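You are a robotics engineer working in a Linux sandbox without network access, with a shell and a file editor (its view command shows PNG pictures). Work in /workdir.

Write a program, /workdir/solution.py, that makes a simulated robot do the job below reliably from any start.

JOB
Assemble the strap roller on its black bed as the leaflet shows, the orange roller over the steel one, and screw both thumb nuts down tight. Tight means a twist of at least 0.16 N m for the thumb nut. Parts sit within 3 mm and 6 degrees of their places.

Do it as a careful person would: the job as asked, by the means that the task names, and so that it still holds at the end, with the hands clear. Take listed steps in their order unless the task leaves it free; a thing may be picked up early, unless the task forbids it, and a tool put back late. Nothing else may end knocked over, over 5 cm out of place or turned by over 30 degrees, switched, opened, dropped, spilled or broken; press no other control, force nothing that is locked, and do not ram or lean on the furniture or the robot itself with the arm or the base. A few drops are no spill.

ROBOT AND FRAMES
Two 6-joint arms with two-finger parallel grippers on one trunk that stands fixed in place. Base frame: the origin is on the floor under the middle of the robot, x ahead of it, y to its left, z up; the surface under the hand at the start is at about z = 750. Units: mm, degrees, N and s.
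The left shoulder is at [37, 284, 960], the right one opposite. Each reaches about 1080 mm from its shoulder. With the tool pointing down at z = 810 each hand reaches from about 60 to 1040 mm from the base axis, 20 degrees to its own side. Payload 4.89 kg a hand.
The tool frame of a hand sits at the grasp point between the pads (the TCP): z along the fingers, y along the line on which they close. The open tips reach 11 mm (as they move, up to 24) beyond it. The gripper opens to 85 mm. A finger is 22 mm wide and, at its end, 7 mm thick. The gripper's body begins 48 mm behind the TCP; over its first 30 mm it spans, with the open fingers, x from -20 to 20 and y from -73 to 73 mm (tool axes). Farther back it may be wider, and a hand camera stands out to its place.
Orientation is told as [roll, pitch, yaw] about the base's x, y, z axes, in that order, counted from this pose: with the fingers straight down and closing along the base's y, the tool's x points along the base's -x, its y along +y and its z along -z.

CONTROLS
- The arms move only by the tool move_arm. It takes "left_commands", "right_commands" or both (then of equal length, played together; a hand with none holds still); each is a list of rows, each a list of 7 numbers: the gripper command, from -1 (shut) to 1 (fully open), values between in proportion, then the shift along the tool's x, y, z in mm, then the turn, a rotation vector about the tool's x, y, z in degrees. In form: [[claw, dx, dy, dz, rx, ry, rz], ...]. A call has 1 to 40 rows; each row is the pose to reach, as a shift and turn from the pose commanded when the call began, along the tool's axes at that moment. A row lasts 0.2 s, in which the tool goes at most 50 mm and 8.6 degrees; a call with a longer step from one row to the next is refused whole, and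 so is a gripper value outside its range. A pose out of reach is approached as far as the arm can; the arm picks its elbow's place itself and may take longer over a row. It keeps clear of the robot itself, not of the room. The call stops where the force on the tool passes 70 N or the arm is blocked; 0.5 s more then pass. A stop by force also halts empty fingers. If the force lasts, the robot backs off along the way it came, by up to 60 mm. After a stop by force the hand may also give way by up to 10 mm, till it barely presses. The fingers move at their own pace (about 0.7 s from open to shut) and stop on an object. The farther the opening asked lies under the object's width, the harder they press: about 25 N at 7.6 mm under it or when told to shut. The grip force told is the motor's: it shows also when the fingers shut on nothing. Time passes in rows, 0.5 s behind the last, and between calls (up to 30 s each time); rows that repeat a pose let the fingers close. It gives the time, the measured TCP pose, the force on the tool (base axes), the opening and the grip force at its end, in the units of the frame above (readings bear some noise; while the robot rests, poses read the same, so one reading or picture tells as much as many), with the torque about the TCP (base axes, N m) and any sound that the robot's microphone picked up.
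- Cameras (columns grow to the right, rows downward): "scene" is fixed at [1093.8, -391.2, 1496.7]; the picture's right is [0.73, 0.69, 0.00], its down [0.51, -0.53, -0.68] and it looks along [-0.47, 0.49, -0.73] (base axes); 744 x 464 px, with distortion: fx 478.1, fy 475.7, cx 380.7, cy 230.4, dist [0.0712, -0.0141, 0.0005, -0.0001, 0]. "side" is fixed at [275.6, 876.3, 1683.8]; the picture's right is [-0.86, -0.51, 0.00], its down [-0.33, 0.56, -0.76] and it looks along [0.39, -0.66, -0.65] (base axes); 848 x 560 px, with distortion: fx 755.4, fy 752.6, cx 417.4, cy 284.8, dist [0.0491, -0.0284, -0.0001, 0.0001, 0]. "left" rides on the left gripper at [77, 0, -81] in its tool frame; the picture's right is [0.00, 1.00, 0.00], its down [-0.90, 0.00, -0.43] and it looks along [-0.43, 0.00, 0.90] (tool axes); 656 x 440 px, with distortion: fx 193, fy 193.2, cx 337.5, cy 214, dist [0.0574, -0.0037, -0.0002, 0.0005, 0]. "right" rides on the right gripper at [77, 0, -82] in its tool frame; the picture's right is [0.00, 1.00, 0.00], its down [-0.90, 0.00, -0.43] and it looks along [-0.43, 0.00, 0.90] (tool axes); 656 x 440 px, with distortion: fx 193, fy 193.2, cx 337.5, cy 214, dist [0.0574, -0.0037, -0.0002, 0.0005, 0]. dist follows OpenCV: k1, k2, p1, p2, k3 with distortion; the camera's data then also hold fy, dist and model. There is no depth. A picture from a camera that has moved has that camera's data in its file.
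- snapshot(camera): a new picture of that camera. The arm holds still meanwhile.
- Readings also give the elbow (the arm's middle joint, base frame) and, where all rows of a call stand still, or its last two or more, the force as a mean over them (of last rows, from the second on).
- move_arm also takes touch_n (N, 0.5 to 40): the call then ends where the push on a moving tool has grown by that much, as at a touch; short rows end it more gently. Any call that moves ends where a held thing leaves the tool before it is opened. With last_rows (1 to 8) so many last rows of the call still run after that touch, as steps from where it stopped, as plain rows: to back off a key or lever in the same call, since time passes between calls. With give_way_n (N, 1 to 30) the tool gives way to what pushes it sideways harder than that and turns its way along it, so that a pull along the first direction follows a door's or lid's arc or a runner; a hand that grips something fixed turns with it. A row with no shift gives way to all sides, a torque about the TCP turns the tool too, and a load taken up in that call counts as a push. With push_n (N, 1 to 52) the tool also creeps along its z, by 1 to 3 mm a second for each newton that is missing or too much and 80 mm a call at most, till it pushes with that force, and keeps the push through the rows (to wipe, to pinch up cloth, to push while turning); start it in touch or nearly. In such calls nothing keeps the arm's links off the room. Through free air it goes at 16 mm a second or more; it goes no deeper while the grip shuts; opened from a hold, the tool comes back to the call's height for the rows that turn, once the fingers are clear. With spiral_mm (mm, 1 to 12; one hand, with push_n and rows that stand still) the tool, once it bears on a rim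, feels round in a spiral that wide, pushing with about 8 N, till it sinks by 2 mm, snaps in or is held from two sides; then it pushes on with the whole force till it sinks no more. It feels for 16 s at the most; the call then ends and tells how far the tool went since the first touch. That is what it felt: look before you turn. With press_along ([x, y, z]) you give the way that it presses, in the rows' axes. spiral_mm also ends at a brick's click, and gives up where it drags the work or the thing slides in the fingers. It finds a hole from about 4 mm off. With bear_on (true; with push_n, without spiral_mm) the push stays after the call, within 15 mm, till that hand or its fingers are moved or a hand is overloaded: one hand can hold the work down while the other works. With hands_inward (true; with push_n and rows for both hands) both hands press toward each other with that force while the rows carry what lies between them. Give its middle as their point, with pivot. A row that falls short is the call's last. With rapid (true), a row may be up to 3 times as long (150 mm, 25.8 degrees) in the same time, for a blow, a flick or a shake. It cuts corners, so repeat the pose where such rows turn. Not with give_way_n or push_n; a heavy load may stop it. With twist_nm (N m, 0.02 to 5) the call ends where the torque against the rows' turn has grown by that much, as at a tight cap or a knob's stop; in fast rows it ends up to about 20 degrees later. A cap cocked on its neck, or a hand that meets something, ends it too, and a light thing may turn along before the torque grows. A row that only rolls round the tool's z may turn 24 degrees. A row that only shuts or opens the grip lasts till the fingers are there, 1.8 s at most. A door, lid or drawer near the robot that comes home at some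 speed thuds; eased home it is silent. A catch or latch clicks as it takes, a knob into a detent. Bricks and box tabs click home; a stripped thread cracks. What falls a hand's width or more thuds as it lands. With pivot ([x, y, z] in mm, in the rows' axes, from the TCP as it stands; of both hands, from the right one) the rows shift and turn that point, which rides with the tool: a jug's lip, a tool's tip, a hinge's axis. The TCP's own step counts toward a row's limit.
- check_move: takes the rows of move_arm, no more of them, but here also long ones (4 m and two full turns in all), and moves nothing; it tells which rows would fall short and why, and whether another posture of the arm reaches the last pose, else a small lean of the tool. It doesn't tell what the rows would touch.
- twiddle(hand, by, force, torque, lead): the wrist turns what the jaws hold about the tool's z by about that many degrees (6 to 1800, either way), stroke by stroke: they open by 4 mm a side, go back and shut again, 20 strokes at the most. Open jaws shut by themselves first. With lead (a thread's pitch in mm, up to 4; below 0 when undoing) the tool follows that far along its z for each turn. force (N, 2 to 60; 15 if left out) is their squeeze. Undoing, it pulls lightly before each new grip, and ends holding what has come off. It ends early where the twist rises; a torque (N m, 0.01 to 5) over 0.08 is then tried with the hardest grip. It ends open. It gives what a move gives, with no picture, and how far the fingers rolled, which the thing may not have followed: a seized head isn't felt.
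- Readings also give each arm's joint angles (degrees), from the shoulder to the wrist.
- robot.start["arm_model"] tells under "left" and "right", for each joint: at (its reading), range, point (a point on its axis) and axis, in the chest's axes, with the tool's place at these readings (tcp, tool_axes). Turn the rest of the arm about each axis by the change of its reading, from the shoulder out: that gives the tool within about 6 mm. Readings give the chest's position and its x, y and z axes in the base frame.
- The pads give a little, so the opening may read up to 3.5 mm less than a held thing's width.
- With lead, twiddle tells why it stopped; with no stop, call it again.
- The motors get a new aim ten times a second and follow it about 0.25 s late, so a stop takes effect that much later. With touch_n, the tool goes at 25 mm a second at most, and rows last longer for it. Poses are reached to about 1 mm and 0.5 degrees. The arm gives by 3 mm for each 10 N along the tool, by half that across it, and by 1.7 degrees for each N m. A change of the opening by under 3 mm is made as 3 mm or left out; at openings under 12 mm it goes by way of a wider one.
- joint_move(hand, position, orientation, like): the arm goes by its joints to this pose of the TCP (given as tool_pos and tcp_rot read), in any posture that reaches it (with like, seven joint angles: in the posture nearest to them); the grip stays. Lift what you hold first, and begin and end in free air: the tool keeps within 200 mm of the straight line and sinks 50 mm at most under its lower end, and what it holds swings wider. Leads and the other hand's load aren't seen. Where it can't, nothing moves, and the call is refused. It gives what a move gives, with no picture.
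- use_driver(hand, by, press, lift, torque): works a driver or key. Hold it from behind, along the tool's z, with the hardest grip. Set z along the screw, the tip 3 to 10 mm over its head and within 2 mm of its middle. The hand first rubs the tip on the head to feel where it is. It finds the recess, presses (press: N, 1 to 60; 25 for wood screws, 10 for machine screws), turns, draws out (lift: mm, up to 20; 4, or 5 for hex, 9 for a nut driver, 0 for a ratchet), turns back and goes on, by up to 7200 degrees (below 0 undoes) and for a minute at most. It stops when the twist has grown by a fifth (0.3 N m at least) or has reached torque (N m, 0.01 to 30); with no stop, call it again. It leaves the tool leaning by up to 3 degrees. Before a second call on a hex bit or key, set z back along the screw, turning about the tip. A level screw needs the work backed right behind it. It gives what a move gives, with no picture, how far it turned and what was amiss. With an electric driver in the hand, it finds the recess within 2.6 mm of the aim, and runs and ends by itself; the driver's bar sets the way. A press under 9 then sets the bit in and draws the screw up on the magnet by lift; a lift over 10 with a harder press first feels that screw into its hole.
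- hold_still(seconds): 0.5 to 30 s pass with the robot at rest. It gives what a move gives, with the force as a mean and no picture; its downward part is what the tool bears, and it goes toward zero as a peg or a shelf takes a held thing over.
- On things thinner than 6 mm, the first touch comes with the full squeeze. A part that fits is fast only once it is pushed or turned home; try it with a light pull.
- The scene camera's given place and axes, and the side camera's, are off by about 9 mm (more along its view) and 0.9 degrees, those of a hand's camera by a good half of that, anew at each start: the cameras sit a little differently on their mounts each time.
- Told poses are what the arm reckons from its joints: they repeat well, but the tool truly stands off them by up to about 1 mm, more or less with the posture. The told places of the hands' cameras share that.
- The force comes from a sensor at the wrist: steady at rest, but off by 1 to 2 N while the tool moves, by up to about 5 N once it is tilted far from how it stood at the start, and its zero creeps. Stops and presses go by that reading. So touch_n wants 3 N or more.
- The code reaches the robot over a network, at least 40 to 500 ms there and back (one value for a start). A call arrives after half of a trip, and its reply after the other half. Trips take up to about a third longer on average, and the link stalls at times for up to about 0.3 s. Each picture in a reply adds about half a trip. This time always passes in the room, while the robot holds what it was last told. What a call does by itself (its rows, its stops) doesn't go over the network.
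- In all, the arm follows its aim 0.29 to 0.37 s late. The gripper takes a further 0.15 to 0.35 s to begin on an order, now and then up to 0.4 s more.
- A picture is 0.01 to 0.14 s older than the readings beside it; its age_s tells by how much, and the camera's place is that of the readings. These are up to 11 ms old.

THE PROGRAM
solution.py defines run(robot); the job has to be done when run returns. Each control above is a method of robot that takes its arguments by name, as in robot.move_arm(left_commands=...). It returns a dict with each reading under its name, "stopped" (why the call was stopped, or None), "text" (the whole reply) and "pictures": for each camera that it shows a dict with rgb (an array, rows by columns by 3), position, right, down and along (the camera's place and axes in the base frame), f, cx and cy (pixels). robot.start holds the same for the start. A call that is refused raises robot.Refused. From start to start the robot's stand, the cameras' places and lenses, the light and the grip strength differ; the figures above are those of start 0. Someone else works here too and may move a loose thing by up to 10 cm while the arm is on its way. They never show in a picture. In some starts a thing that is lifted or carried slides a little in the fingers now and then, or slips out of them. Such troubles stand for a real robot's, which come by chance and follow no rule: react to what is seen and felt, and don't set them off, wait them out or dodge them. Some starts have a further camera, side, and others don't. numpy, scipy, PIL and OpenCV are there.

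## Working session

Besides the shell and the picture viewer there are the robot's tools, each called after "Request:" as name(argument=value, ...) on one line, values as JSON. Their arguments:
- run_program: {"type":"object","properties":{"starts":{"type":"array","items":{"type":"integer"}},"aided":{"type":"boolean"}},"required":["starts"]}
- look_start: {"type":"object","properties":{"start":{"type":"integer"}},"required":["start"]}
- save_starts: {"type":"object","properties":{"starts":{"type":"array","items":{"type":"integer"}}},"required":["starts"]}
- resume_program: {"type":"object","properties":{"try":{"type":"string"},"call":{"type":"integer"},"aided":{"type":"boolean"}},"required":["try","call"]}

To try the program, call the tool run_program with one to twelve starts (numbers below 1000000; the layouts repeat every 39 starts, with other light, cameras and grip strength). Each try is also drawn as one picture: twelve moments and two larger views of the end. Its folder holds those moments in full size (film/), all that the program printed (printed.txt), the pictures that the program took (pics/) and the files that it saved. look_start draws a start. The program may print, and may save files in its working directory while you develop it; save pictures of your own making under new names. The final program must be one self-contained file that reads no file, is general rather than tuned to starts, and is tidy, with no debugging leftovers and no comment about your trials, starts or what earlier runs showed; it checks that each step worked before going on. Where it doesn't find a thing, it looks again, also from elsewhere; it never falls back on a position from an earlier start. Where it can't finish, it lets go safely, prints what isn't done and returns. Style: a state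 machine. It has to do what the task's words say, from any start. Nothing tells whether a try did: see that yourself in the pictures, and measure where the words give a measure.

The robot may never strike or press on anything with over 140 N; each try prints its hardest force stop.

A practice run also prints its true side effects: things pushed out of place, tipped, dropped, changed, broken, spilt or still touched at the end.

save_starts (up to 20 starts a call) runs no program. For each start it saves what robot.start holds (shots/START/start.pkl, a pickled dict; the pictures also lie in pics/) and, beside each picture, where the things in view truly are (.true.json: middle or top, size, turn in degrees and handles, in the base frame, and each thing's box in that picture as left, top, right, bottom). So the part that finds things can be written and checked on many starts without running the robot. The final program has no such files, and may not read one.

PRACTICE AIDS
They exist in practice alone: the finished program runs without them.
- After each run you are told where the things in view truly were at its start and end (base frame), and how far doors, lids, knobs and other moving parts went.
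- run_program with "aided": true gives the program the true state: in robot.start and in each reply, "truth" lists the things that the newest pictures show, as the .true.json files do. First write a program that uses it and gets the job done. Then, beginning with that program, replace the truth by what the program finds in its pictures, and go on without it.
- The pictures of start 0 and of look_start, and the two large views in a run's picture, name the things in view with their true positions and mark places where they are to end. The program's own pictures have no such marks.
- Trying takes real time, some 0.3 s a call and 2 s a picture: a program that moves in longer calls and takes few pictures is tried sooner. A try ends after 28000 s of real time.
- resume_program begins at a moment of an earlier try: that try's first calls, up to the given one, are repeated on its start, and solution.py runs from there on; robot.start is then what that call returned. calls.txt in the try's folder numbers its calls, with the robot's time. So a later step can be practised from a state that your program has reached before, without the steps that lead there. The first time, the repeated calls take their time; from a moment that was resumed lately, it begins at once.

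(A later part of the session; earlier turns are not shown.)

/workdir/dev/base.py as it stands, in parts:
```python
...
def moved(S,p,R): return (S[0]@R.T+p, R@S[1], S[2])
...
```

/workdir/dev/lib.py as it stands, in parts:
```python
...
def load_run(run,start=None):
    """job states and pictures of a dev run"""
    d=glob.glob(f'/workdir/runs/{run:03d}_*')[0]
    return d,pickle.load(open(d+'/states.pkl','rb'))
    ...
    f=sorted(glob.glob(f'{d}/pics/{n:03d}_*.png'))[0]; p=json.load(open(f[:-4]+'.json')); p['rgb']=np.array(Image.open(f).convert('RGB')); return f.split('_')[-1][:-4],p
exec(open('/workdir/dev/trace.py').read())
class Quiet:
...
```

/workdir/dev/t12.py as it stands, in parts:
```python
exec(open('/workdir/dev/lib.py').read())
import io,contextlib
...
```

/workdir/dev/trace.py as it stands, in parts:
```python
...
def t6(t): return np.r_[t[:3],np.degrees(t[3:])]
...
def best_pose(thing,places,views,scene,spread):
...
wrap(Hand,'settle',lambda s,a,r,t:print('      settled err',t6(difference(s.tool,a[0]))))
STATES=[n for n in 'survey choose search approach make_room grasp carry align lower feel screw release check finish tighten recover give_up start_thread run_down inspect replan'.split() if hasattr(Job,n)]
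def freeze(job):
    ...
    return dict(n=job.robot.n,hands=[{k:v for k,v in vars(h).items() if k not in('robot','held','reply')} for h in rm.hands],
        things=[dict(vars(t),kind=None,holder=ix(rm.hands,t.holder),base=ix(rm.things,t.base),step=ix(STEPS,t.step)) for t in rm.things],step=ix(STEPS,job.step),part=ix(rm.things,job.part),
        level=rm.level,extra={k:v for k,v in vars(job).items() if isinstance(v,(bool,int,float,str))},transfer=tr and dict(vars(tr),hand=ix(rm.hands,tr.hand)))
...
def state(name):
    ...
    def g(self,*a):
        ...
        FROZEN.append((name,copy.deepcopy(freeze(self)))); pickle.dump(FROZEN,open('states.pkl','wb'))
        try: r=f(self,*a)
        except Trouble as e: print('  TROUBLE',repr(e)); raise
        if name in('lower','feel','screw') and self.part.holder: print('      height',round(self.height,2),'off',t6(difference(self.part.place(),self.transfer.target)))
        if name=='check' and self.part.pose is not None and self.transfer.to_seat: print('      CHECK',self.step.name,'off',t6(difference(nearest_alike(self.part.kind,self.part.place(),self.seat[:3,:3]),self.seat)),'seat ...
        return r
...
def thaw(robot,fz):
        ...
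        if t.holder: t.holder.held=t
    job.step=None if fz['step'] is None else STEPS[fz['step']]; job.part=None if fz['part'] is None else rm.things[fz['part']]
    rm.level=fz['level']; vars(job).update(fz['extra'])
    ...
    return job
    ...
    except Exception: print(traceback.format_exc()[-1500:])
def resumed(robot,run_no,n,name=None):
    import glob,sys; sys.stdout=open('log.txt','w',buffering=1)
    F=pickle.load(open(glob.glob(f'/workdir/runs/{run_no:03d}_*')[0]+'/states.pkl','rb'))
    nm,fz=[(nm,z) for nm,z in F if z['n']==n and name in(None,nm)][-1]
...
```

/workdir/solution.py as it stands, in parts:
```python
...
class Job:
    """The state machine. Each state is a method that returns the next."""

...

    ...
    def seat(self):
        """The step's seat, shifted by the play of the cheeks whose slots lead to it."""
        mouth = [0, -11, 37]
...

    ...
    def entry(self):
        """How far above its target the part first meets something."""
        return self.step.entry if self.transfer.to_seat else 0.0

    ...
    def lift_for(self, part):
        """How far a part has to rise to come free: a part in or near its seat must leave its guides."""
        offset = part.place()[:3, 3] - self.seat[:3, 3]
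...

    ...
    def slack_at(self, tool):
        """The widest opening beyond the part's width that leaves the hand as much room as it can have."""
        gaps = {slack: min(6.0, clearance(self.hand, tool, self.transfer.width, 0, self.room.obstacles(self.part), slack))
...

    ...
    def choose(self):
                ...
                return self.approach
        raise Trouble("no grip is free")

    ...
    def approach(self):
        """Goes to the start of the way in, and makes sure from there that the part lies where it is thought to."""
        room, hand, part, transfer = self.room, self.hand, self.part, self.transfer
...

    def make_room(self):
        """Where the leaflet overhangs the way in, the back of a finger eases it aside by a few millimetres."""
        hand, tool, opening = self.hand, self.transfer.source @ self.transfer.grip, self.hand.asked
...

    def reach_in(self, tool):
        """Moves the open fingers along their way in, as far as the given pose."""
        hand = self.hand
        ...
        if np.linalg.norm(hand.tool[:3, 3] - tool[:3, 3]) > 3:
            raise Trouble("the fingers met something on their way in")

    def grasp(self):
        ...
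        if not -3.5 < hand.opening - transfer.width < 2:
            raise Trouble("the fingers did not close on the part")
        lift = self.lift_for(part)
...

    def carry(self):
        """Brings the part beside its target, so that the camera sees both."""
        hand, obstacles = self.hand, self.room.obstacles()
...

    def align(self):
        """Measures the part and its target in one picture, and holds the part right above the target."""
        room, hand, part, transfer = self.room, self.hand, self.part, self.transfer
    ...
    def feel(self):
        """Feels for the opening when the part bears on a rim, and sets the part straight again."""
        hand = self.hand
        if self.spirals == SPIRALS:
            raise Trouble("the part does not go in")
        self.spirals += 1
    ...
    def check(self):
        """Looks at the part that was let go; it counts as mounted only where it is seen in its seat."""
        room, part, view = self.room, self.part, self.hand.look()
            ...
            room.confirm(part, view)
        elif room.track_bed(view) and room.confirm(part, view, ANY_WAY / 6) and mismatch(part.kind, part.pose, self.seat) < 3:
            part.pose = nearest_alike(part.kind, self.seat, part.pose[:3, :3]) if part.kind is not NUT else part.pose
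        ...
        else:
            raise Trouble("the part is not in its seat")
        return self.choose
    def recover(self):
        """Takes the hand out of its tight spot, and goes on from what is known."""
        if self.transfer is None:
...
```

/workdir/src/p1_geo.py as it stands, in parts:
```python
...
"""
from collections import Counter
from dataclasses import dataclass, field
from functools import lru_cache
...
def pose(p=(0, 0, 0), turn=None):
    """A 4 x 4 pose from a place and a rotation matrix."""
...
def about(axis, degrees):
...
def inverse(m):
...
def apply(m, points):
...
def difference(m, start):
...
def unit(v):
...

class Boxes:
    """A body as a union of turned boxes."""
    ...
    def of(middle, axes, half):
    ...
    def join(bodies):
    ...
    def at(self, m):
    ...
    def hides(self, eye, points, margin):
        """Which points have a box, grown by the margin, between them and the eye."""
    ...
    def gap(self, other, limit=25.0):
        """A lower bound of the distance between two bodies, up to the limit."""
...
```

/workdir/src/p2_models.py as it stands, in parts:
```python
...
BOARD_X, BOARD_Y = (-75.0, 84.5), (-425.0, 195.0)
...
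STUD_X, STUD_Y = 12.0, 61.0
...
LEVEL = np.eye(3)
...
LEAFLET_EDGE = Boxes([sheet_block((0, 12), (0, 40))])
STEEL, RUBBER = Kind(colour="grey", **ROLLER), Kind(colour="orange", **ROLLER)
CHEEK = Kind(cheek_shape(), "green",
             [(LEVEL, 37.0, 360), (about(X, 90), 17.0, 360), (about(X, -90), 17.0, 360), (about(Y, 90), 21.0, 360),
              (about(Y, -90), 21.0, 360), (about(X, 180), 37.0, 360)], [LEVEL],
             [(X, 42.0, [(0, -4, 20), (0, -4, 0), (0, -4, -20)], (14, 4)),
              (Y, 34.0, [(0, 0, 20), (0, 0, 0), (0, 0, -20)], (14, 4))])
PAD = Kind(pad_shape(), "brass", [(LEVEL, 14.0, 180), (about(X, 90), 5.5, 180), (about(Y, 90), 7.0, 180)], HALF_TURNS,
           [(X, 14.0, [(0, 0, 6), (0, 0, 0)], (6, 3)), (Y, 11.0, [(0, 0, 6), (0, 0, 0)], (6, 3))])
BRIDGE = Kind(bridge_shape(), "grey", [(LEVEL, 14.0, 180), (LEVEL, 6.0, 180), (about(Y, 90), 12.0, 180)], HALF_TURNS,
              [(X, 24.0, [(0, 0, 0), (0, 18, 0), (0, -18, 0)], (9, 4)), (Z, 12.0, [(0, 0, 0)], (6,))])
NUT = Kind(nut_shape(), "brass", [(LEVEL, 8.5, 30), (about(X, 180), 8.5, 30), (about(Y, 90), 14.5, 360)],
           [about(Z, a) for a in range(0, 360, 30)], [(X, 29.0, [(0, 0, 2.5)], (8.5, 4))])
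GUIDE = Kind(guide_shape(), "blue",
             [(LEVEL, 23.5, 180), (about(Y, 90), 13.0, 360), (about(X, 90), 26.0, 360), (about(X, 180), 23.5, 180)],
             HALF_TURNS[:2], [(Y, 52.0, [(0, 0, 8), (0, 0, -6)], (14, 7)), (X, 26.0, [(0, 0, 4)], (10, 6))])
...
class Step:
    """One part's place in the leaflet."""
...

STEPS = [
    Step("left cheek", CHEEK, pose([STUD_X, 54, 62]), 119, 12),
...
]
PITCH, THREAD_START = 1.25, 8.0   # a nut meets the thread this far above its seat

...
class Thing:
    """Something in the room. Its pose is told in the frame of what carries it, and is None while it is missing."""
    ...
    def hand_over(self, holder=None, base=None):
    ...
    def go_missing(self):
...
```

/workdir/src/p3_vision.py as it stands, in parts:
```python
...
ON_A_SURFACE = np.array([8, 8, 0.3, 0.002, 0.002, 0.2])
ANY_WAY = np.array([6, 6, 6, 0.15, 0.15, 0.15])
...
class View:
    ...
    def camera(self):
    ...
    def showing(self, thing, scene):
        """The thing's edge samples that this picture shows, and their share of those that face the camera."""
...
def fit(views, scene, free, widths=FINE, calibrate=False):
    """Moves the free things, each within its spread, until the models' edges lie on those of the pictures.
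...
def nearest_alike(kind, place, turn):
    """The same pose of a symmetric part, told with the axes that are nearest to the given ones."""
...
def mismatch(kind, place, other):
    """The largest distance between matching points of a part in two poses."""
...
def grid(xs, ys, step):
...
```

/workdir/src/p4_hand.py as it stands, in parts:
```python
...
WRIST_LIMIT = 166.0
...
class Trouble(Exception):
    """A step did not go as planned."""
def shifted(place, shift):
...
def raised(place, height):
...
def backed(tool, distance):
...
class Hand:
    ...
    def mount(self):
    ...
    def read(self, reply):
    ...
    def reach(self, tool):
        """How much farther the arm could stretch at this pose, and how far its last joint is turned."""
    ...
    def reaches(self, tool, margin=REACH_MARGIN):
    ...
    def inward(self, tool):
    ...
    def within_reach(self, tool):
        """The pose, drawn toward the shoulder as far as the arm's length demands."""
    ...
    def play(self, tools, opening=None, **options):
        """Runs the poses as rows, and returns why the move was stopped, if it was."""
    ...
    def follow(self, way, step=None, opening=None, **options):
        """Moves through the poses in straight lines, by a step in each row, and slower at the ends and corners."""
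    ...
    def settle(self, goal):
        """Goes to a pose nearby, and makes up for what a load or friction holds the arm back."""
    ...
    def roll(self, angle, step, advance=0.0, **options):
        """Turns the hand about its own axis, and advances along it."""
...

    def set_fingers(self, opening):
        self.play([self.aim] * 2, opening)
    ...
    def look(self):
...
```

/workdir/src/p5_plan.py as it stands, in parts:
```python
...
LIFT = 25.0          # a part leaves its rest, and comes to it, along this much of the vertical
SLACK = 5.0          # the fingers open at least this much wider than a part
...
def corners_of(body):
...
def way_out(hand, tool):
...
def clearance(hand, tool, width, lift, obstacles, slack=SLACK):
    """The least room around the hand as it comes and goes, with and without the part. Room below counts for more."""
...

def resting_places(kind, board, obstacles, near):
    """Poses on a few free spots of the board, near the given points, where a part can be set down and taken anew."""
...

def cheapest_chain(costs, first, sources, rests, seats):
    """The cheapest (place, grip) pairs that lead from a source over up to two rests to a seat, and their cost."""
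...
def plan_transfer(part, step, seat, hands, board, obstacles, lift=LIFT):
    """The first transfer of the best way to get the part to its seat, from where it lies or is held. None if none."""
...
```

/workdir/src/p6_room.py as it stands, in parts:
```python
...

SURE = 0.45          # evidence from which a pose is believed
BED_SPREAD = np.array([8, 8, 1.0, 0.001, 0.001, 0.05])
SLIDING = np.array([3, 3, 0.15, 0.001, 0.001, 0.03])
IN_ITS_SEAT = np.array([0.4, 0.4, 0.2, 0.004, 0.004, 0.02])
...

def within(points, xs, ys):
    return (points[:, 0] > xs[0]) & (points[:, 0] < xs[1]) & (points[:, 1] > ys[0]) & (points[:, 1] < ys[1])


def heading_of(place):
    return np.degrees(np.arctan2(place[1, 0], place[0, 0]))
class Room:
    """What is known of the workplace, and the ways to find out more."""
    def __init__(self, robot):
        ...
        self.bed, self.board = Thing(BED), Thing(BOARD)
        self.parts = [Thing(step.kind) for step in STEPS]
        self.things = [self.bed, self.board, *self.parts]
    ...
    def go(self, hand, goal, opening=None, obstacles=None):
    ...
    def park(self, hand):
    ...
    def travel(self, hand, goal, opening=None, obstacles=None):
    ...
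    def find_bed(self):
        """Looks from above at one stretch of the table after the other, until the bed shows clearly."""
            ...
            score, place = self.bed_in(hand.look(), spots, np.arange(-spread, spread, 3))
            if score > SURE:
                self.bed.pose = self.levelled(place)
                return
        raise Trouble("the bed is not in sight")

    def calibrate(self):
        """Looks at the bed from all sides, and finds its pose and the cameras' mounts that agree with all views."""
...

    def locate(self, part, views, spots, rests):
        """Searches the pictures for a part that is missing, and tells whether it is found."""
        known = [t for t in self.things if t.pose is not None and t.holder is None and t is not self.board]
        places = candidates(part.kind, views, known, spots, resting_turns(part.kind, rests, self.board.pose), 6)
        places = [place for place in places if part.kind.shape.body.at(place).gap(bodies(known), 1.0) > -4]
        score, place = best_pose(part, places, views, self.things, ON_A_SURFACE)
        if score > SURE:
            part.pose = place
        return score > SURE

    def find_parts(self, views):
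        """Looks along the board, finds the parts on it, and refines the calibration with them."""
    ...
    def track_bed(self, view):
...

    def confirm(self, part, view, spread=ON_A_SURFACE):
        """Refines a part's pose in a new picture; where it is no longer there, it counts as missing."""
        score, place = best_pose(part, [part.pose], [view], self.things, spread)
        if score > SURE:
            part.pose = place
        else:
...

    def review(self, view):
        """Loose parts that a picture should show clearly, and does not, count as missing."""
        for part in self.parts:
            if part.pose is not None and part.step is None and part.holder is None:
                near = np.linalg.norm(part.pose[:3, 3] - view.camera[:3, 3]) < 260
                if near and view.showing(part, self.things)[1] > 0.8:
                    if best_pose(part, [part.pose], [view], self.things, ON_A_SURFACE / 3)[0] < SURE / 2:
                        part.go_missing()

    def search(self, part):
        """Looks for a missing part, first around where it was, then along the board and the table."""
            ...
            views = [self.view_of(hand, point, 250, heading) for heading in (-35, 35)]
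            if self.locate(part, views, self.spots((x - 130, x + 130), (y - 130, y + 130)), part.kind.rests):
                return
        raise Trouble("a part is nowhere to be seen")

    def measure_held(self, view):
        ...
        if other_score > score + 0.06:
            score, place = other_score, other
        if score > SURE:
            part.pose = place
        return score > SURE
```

```bash
cd /workdir && cp -r src src_v2 && python3 - <<'E'
def sub(f,a,b):
    s=open(f).read(); assert s.count(a)==1,(f,a,s.count(a)); open(f,'w').write(s.replace(a,b))
f='src/p2_models.py'
s=open(f).read()
a=s.index('STEPS = ['); b=s.index('PITCH, THREAD_START')
s=s[:a]+'''CHEEK_STEPS = {1: Step("left cheek", CHEEK, pose([STUD_X, 54, 62]), 119, 12),
               -1: Step("right cheek", CHEEK, pose([STUD_X, -54, 62], about(Z, 180)), 119, 12)}
FIRST_NUT = Step("left thumb nut", NUT, pose([STUD_X, STUD_Y, 136.5]), 16, 15)
STEPS = [
    *CHEEK_STEPS.values(),
    Step("steel roller", STEEL, pose([STUD_X, 0, 51]), 63, 53, (1, -1)),
    Step("orange roller", RUBBER, pose([STUD_X, 0, 81]), 33, 23, (1, -1)),
    Step("left pressure pad", PAD, pose([STUD_X, 43, 102]), 11, 10, (1,)),
    Step("right pressure pad", PAD, pose([STUD_X, -43, 102]), 11, 10, (-1,)),
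    Step("bridge bar", BRIDGE, pose([STUD_X, 0, 122]), 28, 8.5),
    FIRST_NUT,
    Step("right thumb nut", NUT, pose([STUD_X, -STUD_Y, 136.5]), 16, 15),
    FIRST_NUT,   # once more, since the second nut may have taken load off it
    Step("strap guide", GUIDE, pose([-30, 0, 48.5]), 12, 10),
]
'''+s[b:]
open(f,'w').write(s)
f='src/p4_hand.py'
sub(f,'''    def set_fingers(self''','''    def tighten(self, angle, torque):
        """Screws in what is between the fingers, by the angle at most, and tells whether it took the torque."""
        self.read(self.robot.twiddle(hand=self.name, by=angle, lead=PITCH, torque=torque))
        self.aim, self.asked = self.tool, self.opening
        return "rose to the torque asked" in (self.reply["stopped"] or "")

    def set_fingers(self''')
f='src/p5_plan.py'
s=open(f).read()
a=s.index('def resting_places'); b=s.index('def cheapest_chain')
s=s[:a]+'''def standing_on(board, obstacles):
    """The obstacles that rise above the board."""
    tall = corners_of(obstacles)[:, 2].reshape(-1, 8).max(1) > board[2, 3] + 2
    return Boxes.of(obstacles.middle[tall], obstacles.axes[tall], obstacles.half[tall])


def free_spots(board, obstacles, near):
    """A few spots of the board with room around them, near the given points; the best comes first."""
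    spots = apply(board, grid(np.add(BOARD_X, (25, -25)), np.add(BOARD_Y, (25, -25)), 12))
    above = standing_on(board, obstacles)
    room = np.array([Boxes([(spot + 30 * Z, LEVEL, (0, 0, 30))]).gap(above, 50.0) for spot in spots])
    merit = room - 0.06 * sum(np.linalg.norm(spots - point, axis=1) for point in near) - 0.1 * spots[:, 0]
    taken = []
    for spot in spots[np.argsort(-merit)]:
        if len(taken) < 6 and all(np.linalg.norm(spot - other) > 40 for other in taken):
            taken.append(spot)
    return taken


def resting_places(kind, board, obstacles, near):
    """Poses on free spots of the board where a part can be set down and taken anew."""
    places, above = [], standing_on(board, obstacles)
    for spot, (turn, height, _), heading in product(free_spots(board, obstacles, near), kind.rests, range(0, 360, 30)):
        place = pose(spot + height * Z, about(Z, heading) @ board[:3, :3] @ turn)
        body = kind.shape.body.at(place)
        corners = apply(inverse(board), corners_of(body))
        if within(corners, BOARD_X, BOARD_Y).all() and corners[:, 2].min() < 1 and body.gap(above, 10.0) > 8:
            places.append(place)
    return places


'''+s[b:]
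open(f,'w').write(s)
W='''def within(points, xs, ys):
    return (points[:, 0] > xs[0]) & (points[:, 0] < xs[1]) & (points[:, 1] > ys[0]) & (points[:, 1] < ys[1])


'''
sub('src/p6_room.py',W,'')
sub('src/p1_geo.py','class Boxes:',W+'class Boxes:')
f='src/p6_room.py'
sub(f,"[Thing(step.kind) for step in STEPS]","[Thing(step.kind) for step in dict.fromkeys(STEPS)]")
sub(f,'''    def locate(self, part, views, spots, rests):
        """Searches the pictures for a part that is missing, and tells whether it is found."""
''','''    def locate(self, part, views, spots, rests, guesses=()):
        """Searches the pictures for a missing part, at rest or in a guessed pose, and tells whether it is found."""
''')
sub(f,'''        score, place = best_pose(part, places, views, self.things, ON_A_SURFACE)
        if score > SURE:
            part.pose = place
        return score > SURE

    def find_parts''','''        score, place = max(best_pose(part, places, views, self.things, ON_A_SURFACE),
                           best_pose(part, guesses, views, self.things, ANY_WAY / 3), key=lambda result: result[0])
        if score > SURE:
            part.pose = place
        return score > SURE

    def find_parts''')
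sub(f,'def search(self, part):','def search(self, part, guesses):')
sub(f,'''part.kind.rests):
                return
        raise Trouble("a part is nowhere to be seen")
''','''part.kind.rests, guesses):
                return True
        return False
''')
sub(f,'''        if score > SURE:
            part.pose = place
        return score > SURE
''' if False else '''            score, place = other_score, other
        if score > SURE:
            part.pose = place
        return score > SURE
''','''            score, place = other_score, other
        if score > LIKELY:
            part.pose = place
        return score > LIKELY
''')
sub(f,"SURE = 0.45          # evidence from which a pose is believed","SURE, LIKELY, ABSENT = 0.45, 0.35, 0.2   # levels of evidence for a pose")
sub(f,"< SURE / 2:","< ABSENT:")
E
cat > src/p7_job.py <<'E'


# ---------------------------------------------------------------- the job

TOUCH = 5.0          # N
TIGHTENING = 0.26    # N m
SPIRALS = 2          # searches by feel before the part is lifted and measured anew
PATIENCE = 20        # plans and troubles in one step before the job is given up


class Job:
    """The state machine. Each state is a method that returns the next."""

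    def __init__(self, robot):
        self.robot, self.room, self.todo = robot, Room(robot), list(STEPS)
        self.part = self.transfer = None
        self.sought = set()
        self.surveyed = self.tight = False
        self.tries = self.spirals = 0

    def run(self):
        state = self.survey
        while state and self.tries < PATIENCE + 5:
            try:
                state = state()
            except (Trouble, self.robot.Refused) as trouble:
                print(f"{self.step.name}: {trouble}")
                self.tries += 1
                state = self.recover
        print("Not done: " + ", ".join(step.name for step in dict.fromkeys(self.todo)) if self.todo else "Done.")

    @property
    def step(self):
        return (self.todo or STEPS[-1:])[0]

    @property
    def hand(self):
        return self.transfer.hand

    def cheeks(self):
        return [part for part in self.room.parts if any(part.step is CHEEK_STEPS[side] for side in self.step.slots)]

    @property
    def seat(self):
        """The step's seat, shifted by the play of the cheeks whose slots lead to it."""
        mouth = [0, -11, 37]
        shifts = [apply(cheek.pose, mouth) - apply(cheek.step.seat, mouth) for cheek in self.cheeks()] or [np.zeros(3)]
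        return self.room.bed.pose @ shifted(self.step.seat, np.mean(shifts, 0) * [1, 1, 0])

    @property
    def entry(self):
        """How far above its target the part first meets something."""
        return self.step.entry if self.transfer.to_seat else 0.0

    @property
    def height(self):
        """How far above its target the hand has the part."""
        return apply(self.hand.tool, inverse(self.transfer.grip)[:3, 3])[2] - self.transfer.target[2, 3]

    @property
    def threaded(self):
        return self.part.kind is NUT and self.transfer.to_seat

    def above_target(self, height):
        return raised(self.transfer.target @ self.transfer.grip, height)

    def offset_of(self, part):
        """How far a part is beside its seat, and how far above it."""
        offset = part.place()[:3, 3] - self.seat[:3, 3]
        return np.linalg.norm(offset[:2]), offset[2]

    def lift_for(self, part):
        """How far a part has to rise to come free: a part in or near its seat must leave its guides."""
        beside, above = self.offset_of(part)
        return max(LIFT, self.step.entry + 8 - max(above, 0)) if beside < 15 else LIFT

    def plan(self, part):
        room = self.room
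        return plan_transfer(part, self.step, self.seat, room.hands, room.board.pose, room.obstacles(part), self.lift_for(part))

    def slack_at(self, tool):
        """The widest opening beyond the part's width that leaves the hand as much room as it can have."""
        gaps = {slack: min(6.0, clearance(self.hand, tool, self.transfer.width, 0, self.room.obstacles(self.part), slack))
                for slack in (SLACK, 10.0, 16.0)}
        return max(slack for slack, gap in gaps.items() if gap >= gaps[SLACK] - 0.5)

    def reach_in(self, tool):
        """Moves the open fingers along their way in, as far as the given pose."""
        hand = self.hand
        way = [place for place in way_out(hand, tool) if apply(inverse(hand.tool), place[:3, 3])[2] > 10]
        hand.follow([*way, tool], 4.0, touch_n=TOUCH)
        if np.linalg.norm(hand.tool[:3, 3] - tool[:3, 3]) > 3:
            raise Trouble("the fingers met something on their way in")

    def accept(self):
        """Ends the step if the part was seen in its seat, and tells whether it was."""
        part, seat = self.part, self.seat
        if part.pose is None or part.kind is not self.step.kind:
            return False
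        if part.kind is NUT:
            seated = self.tight and np.abs(self.offset_of(part)).max() < 2.5
        else:
            seated = mismatch(part.kind, part.pose, seat) < 3
            part.pose = nearest_alike(part.kind, seat, part.pose[:3, :3]) if seated else part.pose
        if seated:
            part.hand_over(base=self.room.bed)
            part.step, self.tries, self.tight = self.todo.pop(0), 0, False
        return seated

    # The states

    def survey(self):
        self.room.find_bed()
        self.room.find_parts(self.room.calibrate())
        self.surveyed = True
        return self.choose

    def choose(self):
        """Decides what comes next: to search for a missing part, or to fetch the one that the leaflet asks for."""
        parts, step = self.room.parts, self.step
        self.transfer, self.tries = None, self.tries + 1
        if not self.todo or self.tries > PATIENCE:
            return self.finish
        for self.part in parts:
            if self.part.step is step:
                self.part.hand_over()
                self.part.step = None
            if self.part.pose is None and (self.part.kind is step.kind or self.part not in self.sought):
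                return self.search
        loose = [part for part in parts if part.kind is step.kind and part.step is None]
        for self.part in sorted(loose, key=lambda part: self.offset_of(part)[0]):
            self.transfer = self.plan(self.part)
            if self.transfer:
                return self.approach
        raise Trouble("no grip is free")

    def search(self):
        due = self.part.kind is self.step.kind
        heights = [0.0, self.step.last_rim, THREAD_START, self.step.entry] if due else []
        if self.room.search(self.part, [raised(self.seat, height) for height in heights]):
            self.accept()
        elif self.part in self.sought:
            print(f"{self.step.name}: the part is nowhere to be seen")
            return self.finish
        else:
            self.sought.add(self.part)
        return self.choose

    def approach(self):
        """Goes to the start of the way in, and makes sure from there that the part lies where it is thought to."""
        room, hand, part, transfer = self.room, self.hand, self.part, self.transfer
        tool = transfer.source @ transfer.grip
        room.travel(hand, way_out(hand, tool)[-1], transfer.width + self.slack_at(tool))
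        view = hand.look()
        room.confirm(part, view)
        if room.review(view) or part.pose is None or mismatch(part.kind, part.pose, transfer.source) > 5:
            return self.choose
        part.pose = transfer.source = nearest_alike(part.kind, part.pose, transfer.source[:3, :3])
        hand.follow(way_out(hand, transfer.source @ transfer.grip)[-1:], 8.0)
        return self.make_room

    def make_room(self):
        """Where the leaflet overhangs the way in, the back of a finger eases it aside by a few millimetres."""
        hand, tool, opening = self.hand, self.transfer.source @ self.transfer.grip, self.hand.asked
        edge = LEAFLET_EDGE.at(self.room.board.pose)
        back = next(back for back in range(99) if hand.body(backed(tool, back), opening).gap(edge) > 1.5)
        if back > 2:
            beside = backed(tool, back)
            self.reach_in(beside)
            hand.set_fingers(opening + 12)
            hand.follow([beside @ pose(6.5 * Y * np.sign(tool[:3, 1] @ self.room.board.pose[:3, 0])), beside], 2.0)
            hand.set_fingers(opening)
        return self.grasp

    def grasp(self):
        """Takes the part and lifts it. A nut that is on its stud already stays there."""
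        hand, part, transfer = self.hand, self.part, self.transfer
        self.reach_in(transfer.source @ transfer.grip)
        hand.set_fingers(0.0)
        if not -3.5 < hand.opening - transfer.width < 2:
            raise Trouble("the fingers did not close on the part")
        lift, (beside, above) = self.lift_for(part), self.offset_of(part)
        part.hand_over(hand)
        part.pose[1, 3] = inverse(transfer.grip)[1, 3]
        if self.threaded and beside < 2.5 and above < THREAD_START + 3:
            transfer.grip, transfer.target = inverse(part.pose), raised(part.place(), -above)
            return self.lower
        if hand.follow([raised(hand.aim, lift)], 5.0, touch_n=15.0):
            part.hand_over()
            raise Trouble("the part is stuck")
        return self.carry

    def carry(self):
        """Brings the part beside its target, so that the camera sees both."""
        hand, part, obstacles = self.hand, self.part, self.room.obstacles()
        for higher, aside in product((16, 36), (40, 20, 0)):
            above = self.above_target(self.entry + higher)
            tool = hand.within_reach(shifted(above, -aside * unit(above[:3, 0] * [1, 1, 0])))
            body = Boxes.join([hand.body(tool, hand.opening), part.kind.shape.body.at(part.place(tool))])
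            edges = apply(part.place(tool), part.kind.shape.points[::5])
            if body.gap(obstacles) > 6 and not obstacles.hides(apply(tool, hand.mount[:3, 3]), edges, 3.0).any():
                break
        self.room.travel(hand, tool)
        return self.align

    def align(self):
        """Measures the part and its target in one picture, and holds the part right above the target."""
        room, hand, part, transfer = self.room, self.hand, self.part, self.transfer
        view = hand.look()
        if not room.measure_held(view):
            room.go(hand, shifted(hand.aim, 30 * Z + 40 * hand.inward(hand.aim)))
            view = hand.look()
            if not room.measure_held(view):
                return self.set_down
        if mismatch(part.kind, inverse(transfer.grip), part.pose) > 4:
            return self.replan
        if transfer.to_seat:
            if not room.track_bed(view):
                room.look_for_bed(hand)
                return self.replan
            fit([view], room.things, {room.bed: SLIDING / 3, **{cheek: IN_ITS_SEAT for cheek in self.cheeks()}})
            if mismatch(part.kind, self.seat, transfer.target) > 10:
                return self.replan
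            transfer.target = nearest_alike(part.kind, self.seat, transfer.target[:3, :3])
        transfer.grip, self.spirals = inverse(part.pose), 0
        level = max(self.entry + 14, self.height)
        hand.follow([hand.within_reach(self.above_target(level)), self.above_target(self.entry + 4)], 10.0)
        hand.settle(self.above_target(self.entry + 4))
        return self.lower

    def replan(self):
        """Plans anew for a part that has shifted in the fingers, or for a bed that has moved."""
        self.tries += 1
        transfer = self.plan(self.part) if self.tries <= PATIENCE else None
        if transfer is None:
            return self.set_down
        self.transfer = transfer
        return self.carry

    def lower(self):
        """Lowers the part by touch, for as long as it makes way."""
        start, bottom = self.height, THREAD_START if self.threaded else 0.0
        self.hand.follow([raised(self.hand.aim, -max(start - bottom + 4, 2.0))], 1.8, touch_n=TOUCH)
        if bottom + 2 < self.height < start - 2:
            return self.lower
        if self.transfer.to_seat and self.height > self.step.last_rim - 3:
            return self.feel
        return self.run_down if self.threaded else self.release

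    def feel(self):
        """Feels for the opening when the part bears on a rim, and sets the part straight again."""
        hand = self.hand
        if self.spirals == SPIRALS:
            raise Trouble("the part does not go in")
        self.spirals += 1
        hand.play([hand.aim] * 2, push_n=9.0, spiral_mm=1.0 + self.spirals, press_along=(-hand.tool[2, :3]).tolist())
        straight = self.above_target(self.height + 1.0)
        straight[:2, 3] += (self.part.place() - self.transfer.target)[:2, 3] / 2
        hand.follow([straight], 8.0)
        return self.lower

    def run_down(self):
        """Spins the nut down to a little above its seat, in strokes as long as the wrist allows."""
        hand = self.hand
        self.part.hand_over()
        to_go = (min(self.height, THREAD_START) - 2.0) / PITCH * 360
        while True:
            stroke = 30 * (max(0.0, min(to_go, WRIST_LIMIT + hand.reach(hand.aim)[1])) // 30)
            to_go = 0.0 if hand.roll(stroke, 23.5, stroke / 360 * PITCH, twist_nm=0.12) else to_go - stroke
            hand.set_fingers(self.transfer.width + 9)
            hand.roll(30 * np.ceil((hand.reach(hand.aim)[1] - (WRIST_LIMIT if to_go >= 30 else 0)) / 30), 23.5)
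            if to_go < 30:
                return self.tighten
            hand.set_fingers(0.0)

    def tighten(self):
        self.tight = self.hand.tighten(min(1800.0, 720 + max(self.height, 0.0) / PITCH * 360), TIGHTENING)
        self.part.pose = raised(self.transfer.target, max(self.height, 0.0))
        return self.release

    def release(self):
        hand = self.hand
        self.part.hand_over()
        hand.set_fingers(self.transfer.width + min(10.0, self.slack_at(hand.tool)))
        hand.follow(way_out(hand, hand.aim), 12.0)
        return self.check

    def check(self):
        """Looks at the part that was let go; it counts as mounted only where it is seen in its seat."""
        room, part, view = self.room, self.part, self.hand.look()
        if not self.transfer.to_seat:
            room.confirm(part, view)
            return self.choose
        room.track_bed(view)
        room.confirm(part, view, ANY_WAY / 6, 15 if part.kind is NUT else 0)
        if not self.accept():
            raise Trouble("the part is not in its seat")
        fit([view], room.things, {part: IN_ITS_SEAT})
        return self.choose

    def recover(self):
        """Takes the hand out of its tight spot, and goes on from what is known."""
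        if not self.surveyed:
            return self.survey if self.tries < 3 else self.finish
        if self.transfer is None:
            return self.choose
        hand = self.hand
        if hand.held:
            hand.follow([hand.within_reach(raised(hand.aim, self.lift_for(hand.held)))], 5.0, touch_n=15.0)
            return self.carry if self.tries <= PATIENCE else self.set_down
        hand.set_fingers(max(hand.opening, self.transfer.width + SLACK))
        self.transfer = None
        hand.follow(way_out(hand, hand.aim), 12.0)
        return self.choose

    def set_down(self):
        """Puts the part on a free spot of the board, just as it hangs in the fingers."""
        room, hand, part, transfer = self.room, self.hand, self.part, self.transfer
        turn = part.place()[:3, :3]
        transfer.grip, transfer.to_seat = inverse(part.pose), False
        for spot in free_spots(room.board.pose, room.obstacles(), [hand.tool[:3, 3]]):
            transfer.target = pose(spot - (part.kind.shape.points @ turn[2]).min() * Z, turn)
            if hand.reaches(self.above_target(LIFT)):
                room.travel(hand, self.above_target(LIFT))
                break
        hand.follow([raised(hand.aim, -self.height - 10)], 2.5, touch_n=TOUCH)
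        return self.release

    def finish(self):
        for hand in self.room.hands:
            self.room.park(hand)


def run(robot):
    Job(robot).run()
E
python3 - <<'E'
def sub(f,a,b):
    s=open(f).read(); assert s.count(a)==1,(f,a,s.count(a)); open(f,'w').write(s.replace(a,b))
f='/workdir/src/p6_room.py'
sub(f,'''    def confirm(self, part, view, spread=ON_A_SURFACE):
        """Refines a part's pose in a new picture; where it is no longer there, it counts as missing."""
        score, place = best_pose(part, [part.pose], [view], self.things, spread)
''','''    def confirm(self, part, view, spread=ON_A_SURFACE):
        """Refines a part's pose in a new picture; where it is no longer there, it counts as missing."""
        places = [part.pose @ pose(turn=about(Z, spin)) for spin in ((0, 10, 20) if part.kind is NUT else (0,))]
        score, place = best_pose(part, places, [view], self.things, spread)
''')
s=open(f).read()
a=s.index('    def review'); b=s.index('    def search')
s=s[:a]+'''    def review(self, view):
        """Loose parts that a picture should show clearly, and does not, count as missing. Tells whether any do."""
        near = [part for part in self.parts if part.pose is not None and part.step is None
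                and np.linalg.norm(part.pose[:3, 3] - view.camera[:3, 3]) < 260 and view.showing(part, self.things)[1] > 0.8]
        gone = [part for part in near if best_pose(part, [part.pose], [view], self.things, ON_A_SURFACE / 3)[0] < ABSENT]
        for part in gone:
            part.go_missing()
        return bool(gone)

'''+s[b:]
open(f,'w').write(s)
sub('/workdir/src/p7_job.py',"ANY_WAY / 6, 15 if part.kind is NUT else 0)","ANY_WAY / 6)")
sub('/workdir/src/p1_geo.py',"from collections import Counter\n","")
f='/workdir/dev/trace.py'
sub(f,"recover give_up start_thread run_down inspect replan","recover set_down run_down inspect replan")
sub(f,"step=ix(STEPS,job.step),part=","todo=len(job.todo),part=")
sub(f,"    job.step=None if fz['step'] is None else STEPS[fz['step']]; job.part","    job.todo=STEPS[len(STEPS)-fz['todo']:] if 'todo' in fz else STEPS[fz['step'] or 0:]; job.part")
sub(f,"        try: r=f(self,*a)\n","        seat=self.seat if self.surveyed else None; stp=self.step\n        try: r=f(self,*a)\n")
sub(f,"print('      CHECK',self.step.name,'off',t6(difference(nearest_alike(self.part.kind,self.part.place(),self.seat[:3,:3]),self.seat))","print('      CHECK',stp.name,'off',t6(difference(nearest_alike(self.part.kind,self.part.place(),seat[:3,:3]),seat))")
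sub(f,"if name in('lower','feel','screw') and self.part.holder: print('      height',round(self.height,2),'off',t6(difference(self.part.place(),self.transfer.target)))","if name in('lower','feel','run_down','tighten'): print('      height',round(self.height,2),'off',t6(difference(self.part.place(),self.transfer.target)))")
E
./build.sh dev && python3 dev/t2.py 0 2>&1 | tail -20
```

```text
1813 solution.py
  PLAN right cheek left w42.0 cost 1.7 lean 0 0 seat=True target [772. 101. 836.   0.   0. 180.] 0.2s
right cheek        left  w42 cost  1.7 lean   0   0 roll   19  -76 spare  70  92 gap 10.0  5.9 tip [ 0. -4. 16.]  top 0 t 0.2 0.0
  PLAN steel roller right w30.0 cost 4.8 lean 18 12 seat=True target [772.   155.   825.   -18.82  -0.   179.01] 2.0s
steel roller       right w30 cost  4.8 lean  18  12 roll   75   59 spare 168  42 gap  2.0  7.6 tip [ 0. -0. -7.]  top 38 t 2.0 0.1
  PLAN orange roller left w30.0 cost 0.7 lean 0 0 seat=True target [772. 155. 855.   0.   0.   0.] 0.1s
orange roller      left  w30 cost  0.7 lean   0   0 roll  -63  -80 spare  61 141 gap 10.0  9.1 tip [  0.   0. -10.]  top 38 t 0.1 0.1
  PLAN left pressure pad left w14.0 cost 2.1 lean 3 3 seat=True target [772. 198. 876.   0.   0.   0.] 0.5s
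left pressure pad  left  w14 cost  2.1 lean   3   3 roll   87  -82 spare 247 148 gap 10.0  4.2 tip [0. 0. 0.]  top 42 t 0.4 0.1
  PLAN right pressure pad left w14.0 cost 1.9 lean 3 3 seat=True target [772. 112. 876.   0.   0.   0.] 0.5s
right pressure pad left  w14 cost  1.9 lean   3   3 roll  -70  -78 spare 155 129 gap 10.0  4.2 tip [ 0. -0.  0.]  top 42 t 0.4 0.0
  PLAN bridge bar left w24.0 cost 1.0 lean 0 0 seat=True target [772. 155. 896. 180.   0.   0.] 0.1s
bridge bar         left  w24 cost  1.0 lean   0   0 roll  -61  -80 spare  97 130 gap  6.5 10.0 tip [ 0. -0.  9.]  top 0 t 0.1 0.1
  PLAN left thumb nut right w29.0 cost 7.7 lean 0 0 seat=False target [710.   19.  782.5   0.    0.   90. ] 0.1s
left thumb nut     right w29 cost  7.7 lean   0   0 roll    7  -24 spare 124 135 gap  8.5  8.5 tip [ 0.  0. -2.] [ -50. -136.    8.] top 4 t 0.1 0.0
  PLAN left thumb nut left w29.0 cost 0.8 lean 0 0 seat=True target [772.  216.  910.5   0.    0.   90. ] 0.1s
left thumb nut     left  w29 cost  0.8 lean   0   0 roll   -8    6 spare 156 145 gap  8.5  8.5 tip [ 0.  0. -2.]  top 0 t 0.1 0.1
  PLAN right thumb nut right w29.0 cost 1.3 lean 0 0 seat=True target [772.   94.  910.5   0.    0.  120. ] 0.1s
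right thumb nut    right w29 cost  1.3 lean   0   0 roll   11    3 spare 140  13 gap  8.5  8.5 tip [ 0.  0. -2.]  top 0 t 0.1 0.0
  PLAN left thumb nut left w52.0 cost 1.9 lean 8 8 seat=True target [772.  216.  910.5   0.    0.    0. ] 0.2s
left thumb nut     left  w52 cost  1.9 lean   8   8 roll  -56    6 spare  11 180 gap 10.0  9.6 tip [1. 0. 1.]  top 12 t 0.2 0.1
```

```bash
cd /workdir && sed -i 's/STEPS/list(dict.fromkeys(STEPS))/g' dev/t2.py
```

```text
(no output)
```

Request:
run_program(starts=[2,1], aided=true)

```text
start 2: the program ran to its end; ended at 356 s after 162 calls; force stops 0; side effects: none; picture: runs/018_start2/film.png
truly, at the start (base frame, mm): slotted cheek middle [805.0, 205.0, 811.0], turned 90.0 degrees; brass pressure pad middle [723.0, 205.0, 788.0], turned -90.0 degrees; slotted cheek middle [805.0, -77.0, 811.0], turned 0.0 degrees; brass pressure pad middle [723.0, -72.0, 788.0], turned -90.0 degrees; steel roller middle [817.0, -180.0, 793.0], turned -166.0 degrees; rubber roller middle [757.0, -180.0, 793.0], turned -166.0 degrees; bridge bar middle [705.0, -190.0, 788.0], turned -90.0 degrees; strap guide middle [730.0, -325.0, 797.0], turned 0.0 degrees; thumb nut middle [817.0, -275.0, 782.0], turned -90.0 degrees; thumb nut middle [817.0, -335.0, 782.0], turned -90.0 degrees; roller bed middle [760.0, 55.0, 846.0], turned -90.0 degrees; cream project board middle [857.0, -60.0, 774.0], turned -90.0 degrees; slanted cloth offcut middle [939.0, -323.0, 751.0], its own corners [[932.0, -256.0, 753.0], [906.0, -361.0, 753.0], [1006.0, -364.0, 752.0], [972.0, -282.0, 750.0]], 100% lying open; leaflet middle [937.0, -20.0, 932.0], turned -90.0 degrees
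truly, at the end (base frame, mm): slotted cheek middle [772.0, 109.0, 836.0], turned 91.0 degrees; brass pressure pad middle [773.0, 98.0, 876.0], turned -90.0 degrees; slotted cheek middle [772.0, 1.0, 836.0], turned -91.0 degrees; brass pressure pad middle [826.0, -42.0, 781.0], turned -89.0 degrees; steel roller middle [772.0, 55.0, 825.0], turned 180.0 degrees; rubber roller middle [772.0, 55.0, 855.0], turned 172.0 degrees; bridge bar middle [705.0, -190.0, 788.0], turned -90.0 degrees; strap guide middle [730.0, -325.0, 798.0], turned 0.0 degrees; thumb nut middle [817.0, -275.0, 782.0], turned -90.0 degrees; thumb nut middle [817.0, -335.0, 782.0], turned -90.0 degrees

start 1: the program ran to its end; ended at 75 s after 44 calls; force stops 0; side effects: none; picture: runs/018_start1/film.png
truly, at the start (base frame, mm): slotted cheek middle [905.0, 255.0, 811.0], turned 90.0 degrees; brass pressure pad middle [823.0, 255.0, 788.0], turned -90.0 degrees; slotted cheek middle [905.0, -27.0, 811.0], turned 0.0 degrees; brass pressure pad middle [823.0, -22.0, 788.0], turned -90.0 degrees; steel roller middle [917.0, -130.0, 793.0], turned -166.0 degrees; rubber roller middle [857.0, -130.0, 793.0], turned -166.0 degrees; bridge bar middle [805.0, -140.0, 788.0], turned -90.0 degrees; strap guide middle [830.0, -275.0, 797.0], turned 0.0 degrees; thumb nut middle [917.0, -225.0, 782.0], turned -90.0 degrees; thumb nut middle [917.0, -285.0, 782.0], turned -90.0 degrees; roller bed middle [860.0, 105.0, 846.0], turned -90.0 degrees
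truly, at the end (base frame, mm): slotted cheek middle [905.0, 255.0, 811.0], turned 90.0 degrees; brass pressure pad middle [823.0, 255.0, 788.0], turned -90.0 degrees; slotted cheek middle [905.0, -27.0, 811.0], turned 0.0 degrees; brass pressure pad middle [823.0, -22.0, 788.0], turned -90.0 degrees; steel roller middle [917.0, -130.0, 793.0], turned -166.0 degrees; rubber roller middle [857.0, -130.0, 793.0], turned -166.0 degrees; bridge bar middle [805.0, -140.0, 788.0], turned -90.0 degrees; strap guide middle [830.0, -275.0, 797.0], turned 0.0 degrees; thumb nut middle [917.0, -225.0, 782.0], turned -90.0 degrees; thumb nut middle [917.0, -285.0, 782.0], turned -90.0 degrees
```

```bash
ls /workdir/runs
```

```text
003_start0
004_start18
005_start18
006_start2
007_start18
008_start18
009_start18
010_start18
011_start18
012_start18
013_start18
014_start18
015_start18
016_start18
017_start18
018_start1
018_start2
```

```bash
cd /workdir && cat > dev/show.sh <<'E'
#!/bin/bash
# show.sh RUN[_START] [from [to]] : compact log
r=${1%%_*}; s=${1#*_}; [ "$s" = "$1" ] && s='*'
f=$(ls -d /workdir/runs/$(printf %03d $r)_start$s | head -1)/log.txt
sed -n "${2:-1},${3:-99999}p" $f | grep -v "TRUTH \(orange p\|cream\|roller bed\)" | sed -E "s/ T=\[[^]]*\]//; s/\{'touch_n': ([0-9.]+)\}/tn\1/; s/stopped in row ([0-9]+) \((left|right) hand\):/row\1/; s/ +/ /g; s/, /,/g; s/(left|right) joints allow a turn about the tool's z of/spin/" | cut -c1-${W:-210}
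E
python3 - <<'E'
f='/workdir/dev/lib.py'; s=open(f).read()
s=s.replace("d=glob.glob(f'/workdir/runs/{run:03d}_*')[0]","d=rundir(run)"); open(f,'w').write(s)
f='/workdir/dev/trace.py'; s=open(f).read()
s=s.replace("glob.glob(f'/workdir/runs/{run_no:03d}_*')[0]","rundir(run_no)").replace("def resumed(","def rundir(run):\n    import glob; r,_,s=str(run).partition('_'); return glob.glob(f'/workdir/runs/{int(r):03d}_start{s or \"*\"}')[0]\ndef resumed("); open(f,'w').write(s)
E
ls -la --time-style=full-iso runs/018_start*/{log.txt,solution.py,film.png}; dev/show.sh 18_1 | tail -50; dev/show.sh 18_2 | tail -45
```

```text
-rw-r--r-- 1 agent agent 1713889 1970-01-01 00:00:00.000000000 +0000 runs/018_start1/film.png
-rw-r--r-- 1 agent agent    4696 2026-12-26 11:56:42.504179363 +0000 runs/018_start1/log.txt
-rw-r--r-- 1 agent agent   89938 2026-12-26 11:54:49.339916462 +0000 runs/018_start1/solution.py
-rw-r--r-- 1 agent agent 1788177 1970-01-01 00:00:00.000000000 +0000 runs/018_start2/film.png
-rw-r--r-- 1 agent agent   29934 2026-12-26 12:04:10.422093662 +0000 runs/018_start2/log.txt
-rw-r--r-- 1 agent agent   89938 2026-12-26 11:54:49.190069990 +0000 runs/018_start2/solution.py
 best bed of 5 ev=0.33 [ 967.37 -255.32 773.1 0.01 -0. -18.02] 
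 #9 t=16.0 move r n=10 p=[429.8,-380.1,1100.2] r=[0.1,-0.1,0.1] F=[-0.5,-0.5,0.2] o=85.3 
 #10 t=18.4 move l n=8 p=[619.8,260.1,1043.7] r=[0.1,-15.0,0.2] F=[0.0,1.1,-0.2] o=85.3 
 #12 pic 3 left [619.8,260.3,1043.8] [-0.3,1.0,-0.7]
 best bed of 5 ev=0.37 [812.71 105.9 776.45 -0.03 0. -1.53] 
 #13 t=22.5 move l n=9 p=[520.0,0.1,1043.7] r=[0.1,-15.1,0.2] F=[-0.5,0.8,-0.4] o=85.3 
 #15 pic 4 left [520.0,0.3,1043.8] [-0.1,0.7,-0.7]
 best bed of 5 ev=0.31 [557.98 -39.42 774.79 0.01 -0.01 179.44] 
 TROUBLE Trouble('the bed is not in sight')
left cheek: the bed is not in sight
== recover [left cheek] #15 t=23.6
== survey [left cheek] #15 t=23.6
 #16 t=27.3 move l n=5 p=[599.8,80.1,1044.1] r=[0.0,-15.0,0.2] F=[-0.5,0.5,-0.7] o=85.3 
 #18 pic 5 left [599.8,80.1,1044.1] [-0.6,0.7,-1.0]
 best bed of 5 ev=0.33 [818.55 96.6 767.82 0.03 0.02 -0.35] 
 #19 t=31.9 move l n=11 p=[429.9,380.2,1099.7] r=[-0.1,-0.1,-0.2] F=[0.1,-0.4,0.1] o=85.3 
 #20 t=34.7 move r n=10 p=[599.9,-119.7,1043.8] r=[-0.2,-14.7,-0.2] F=[-1.1,-0.5,0.1] o=85.3 
 #22 pic 6 right [600.1,-119.6,1044.1] [-1.0,-0.7,0.5]
 best bed of 5 ev=0.31 [ 983.06 -261.97 773.25 0.01 -0. 2.64] 
 #23 t=39.0 move r n=10 p=[429.7,-380.1,1100.2] r=[0.0,-0.3,0.1] F=[-0.1,-0.1,-0.4] o=85.3 
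 #24 t=41.4 move l n=8 p=[619.5,259.9,1044.1] r=[0.0,-14.8,0.0] F=[-0.3,0.5,-0.5] o=85.3 
 #26 pic 7 left [619.5,260.0,1044.3] [-0.6,-0.1,-0.5]
 best bed of 5 ev=0.36 [812.65 105.93 776.6 -0.02 -0.01 -0.98] 
 #27 t=45.6 move l n=9 p=[520.2,0.0,1043.8] r=[0.1,-14.9,0.0] F=[0.2,1.2,0.0] o=85.3 
 #29 pic 8 left [520.4,0.2,1043.9] [0.3,1.2,0.3]
 best bed of 5 ev=0.30 [559.13 39.76 774.95 -0.01 0.03 -0.58] 
 TROUBLE Trouble('the bed is not in sight')
left cheek: the bed is not in sight
== recover [left cheek] #29 t=46.7
== survey [left cheek] #29 t=46.7
 #30 t=50.3 move l n=5 p=[600.0,79.8,1044.8] r=[-0.1,-14.9,0.0] F=[0.0,0.7,-1.1] o=85.3 
 #32 pic 9 left [599.9,79.8,1044.6] [-0.2,0.4,-0.9]
 best bed of 5 ev=0.31 [818.19 96.76 767.84 0.03 0.01 -0.43] 
 #33 t=54.9 move l n=11 p=[429.8,380.3,1099.9] r=[-0.4,-0.1,-0.1] F=[-0.2,-0.4,0.0] o=85.3 
 #34 t=57.6 move r n=10 p=[599.5,-119.9,1043.9] r=[0.0,-14.9,-0.1] F=[-0.9,-0.6,0.3] o=85.3 
 #36 pic 10 right [599.6,-120.2,1044.1] [-0.4,-0.3,0.2]
 best bed of 5 ev=0.32 [804.5 81.76 776.21 -0.03 -0.03 2.75] 
 #37 t=62.1 move r n=10 p=[430.0,-379.5,1100.0] r=[0.2,-0.3,0.0] F=[0.1,0.6,-0.1] o=85.3 
 #38 t=64.4 move l n=8 p=[619.9,259.7,1043.7] r=[-0.1,-15.0,0.1] F=[-0.7,1.1,0.3] o=85.3 
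 #40 pic 11 left [619.8,259.8,1044.0] [-0.7,1.2,0.1]
 best bed of 5 ev=0.38 [813.87 104.94 775.46 -0.02 -0.01 -1.86] 
 #41 t=68.5 move l n=9 p=[520.0,-0.3,1043.9] r=[-0.1,-15.1,0.2] F=[-0.9,0.5,-0.7] o=85.3 
 #43 pic 12 left [520.2,-0.1,1044.1] [-0.7,0.6,-0.8]
 best bed of 5 ev=0.29 [559.44 32.59 773.06 -0.01 0.02 -0.62] 
 TROUBLE Trouble('the bed is not in sight')
left cheek: the bed is not in sight
== recover [left cheek] #43 t=69.6
== finish [left cheek] #43 t=69.6
 #44 t=74.7 move l n=12 p=[429.9,379.9,1100.1] r=[-0.2,-0.2,0.0] F=[0.2,0.1,-0.6] o=85.3 
Not done: left cheek,right cheek,steel roller,orange roller,left pressure pad,right pressure pad,bridge bar,left thumb nut,right thumb nut,strap guide
== recover [right pressure pad] #161 t=346.2
== choose [right pressure pad] #161 t=346.2
 PLAN none right pressure pad
 TROUBLE Trouble('no grip is free')
right pressure pad: no grip is free
== recover [right pressure pad] #161 t=346.2
== choose [right pressure pad] #161 t=346.2
 PLAN none right pressure pad
 TROUBLE Trouble('no grip is free')
right pressure pad: no grip is free
== recover [right pressure pad] #161 t=346.2
== choose [right pressure pad] #161 t=346.2
 PLAN none right pressure pad
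 TROUBLE Trouble('no grip is free')
right pressure pad: no grip is free
== recover [right pressure pad] #161 t=346.2
== choose [right pressure pad] #161 t=346.2
 PLAN none right pressure pad
 TROUBLE Trouble('no grip is free')
right pressure pad: no grip is free
== recover [right pressure pad] #161 t=346.2
== choose [right pressure pad] #161 t=346.2
 PLAN none right pressure pad
 TROUBLE Trouble('no grip is free')
right pressure pad: no grip is free
== recover [right pressure pad] #161 t=346.2
== choose [right pressure pad] #161 t=346.2
 PLAN none right pressure pad
 TROUBLE Trouble('no grip is free')
right pressure pad: no grip is free
== recover [right pressure pad] #161 t=346.2
== choose [right pressure pad] #161 t=346.2
 PLAN none right pressure pad
 TROUBLE Trouble('no grip is free')
right pressure pad: no grip is free
== recover [right pressure pad] #161 t=346.2
== choose [right pressure pad] #161 t=346.2
 PLAN none right pressure pad
 TROUBLE Trouble('no grip is free')
right pressure pad: no grip is free
== recover [right pressure pad] #161 t=346.2
== choose [right pressure pad] #161 t=346.2
== finish [right pressure pad] #161 t=346.2
 #162 t=356.3 move r n=14 p=[429.4,-380.1,1100.1] r=[-0.1,-0.1,0.0] F=[0.8,-0.5,-0.2] o=85.3 
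Not done: right pressure pad,bridge bar,left thumb nut,right thumb nut,strap guide
```

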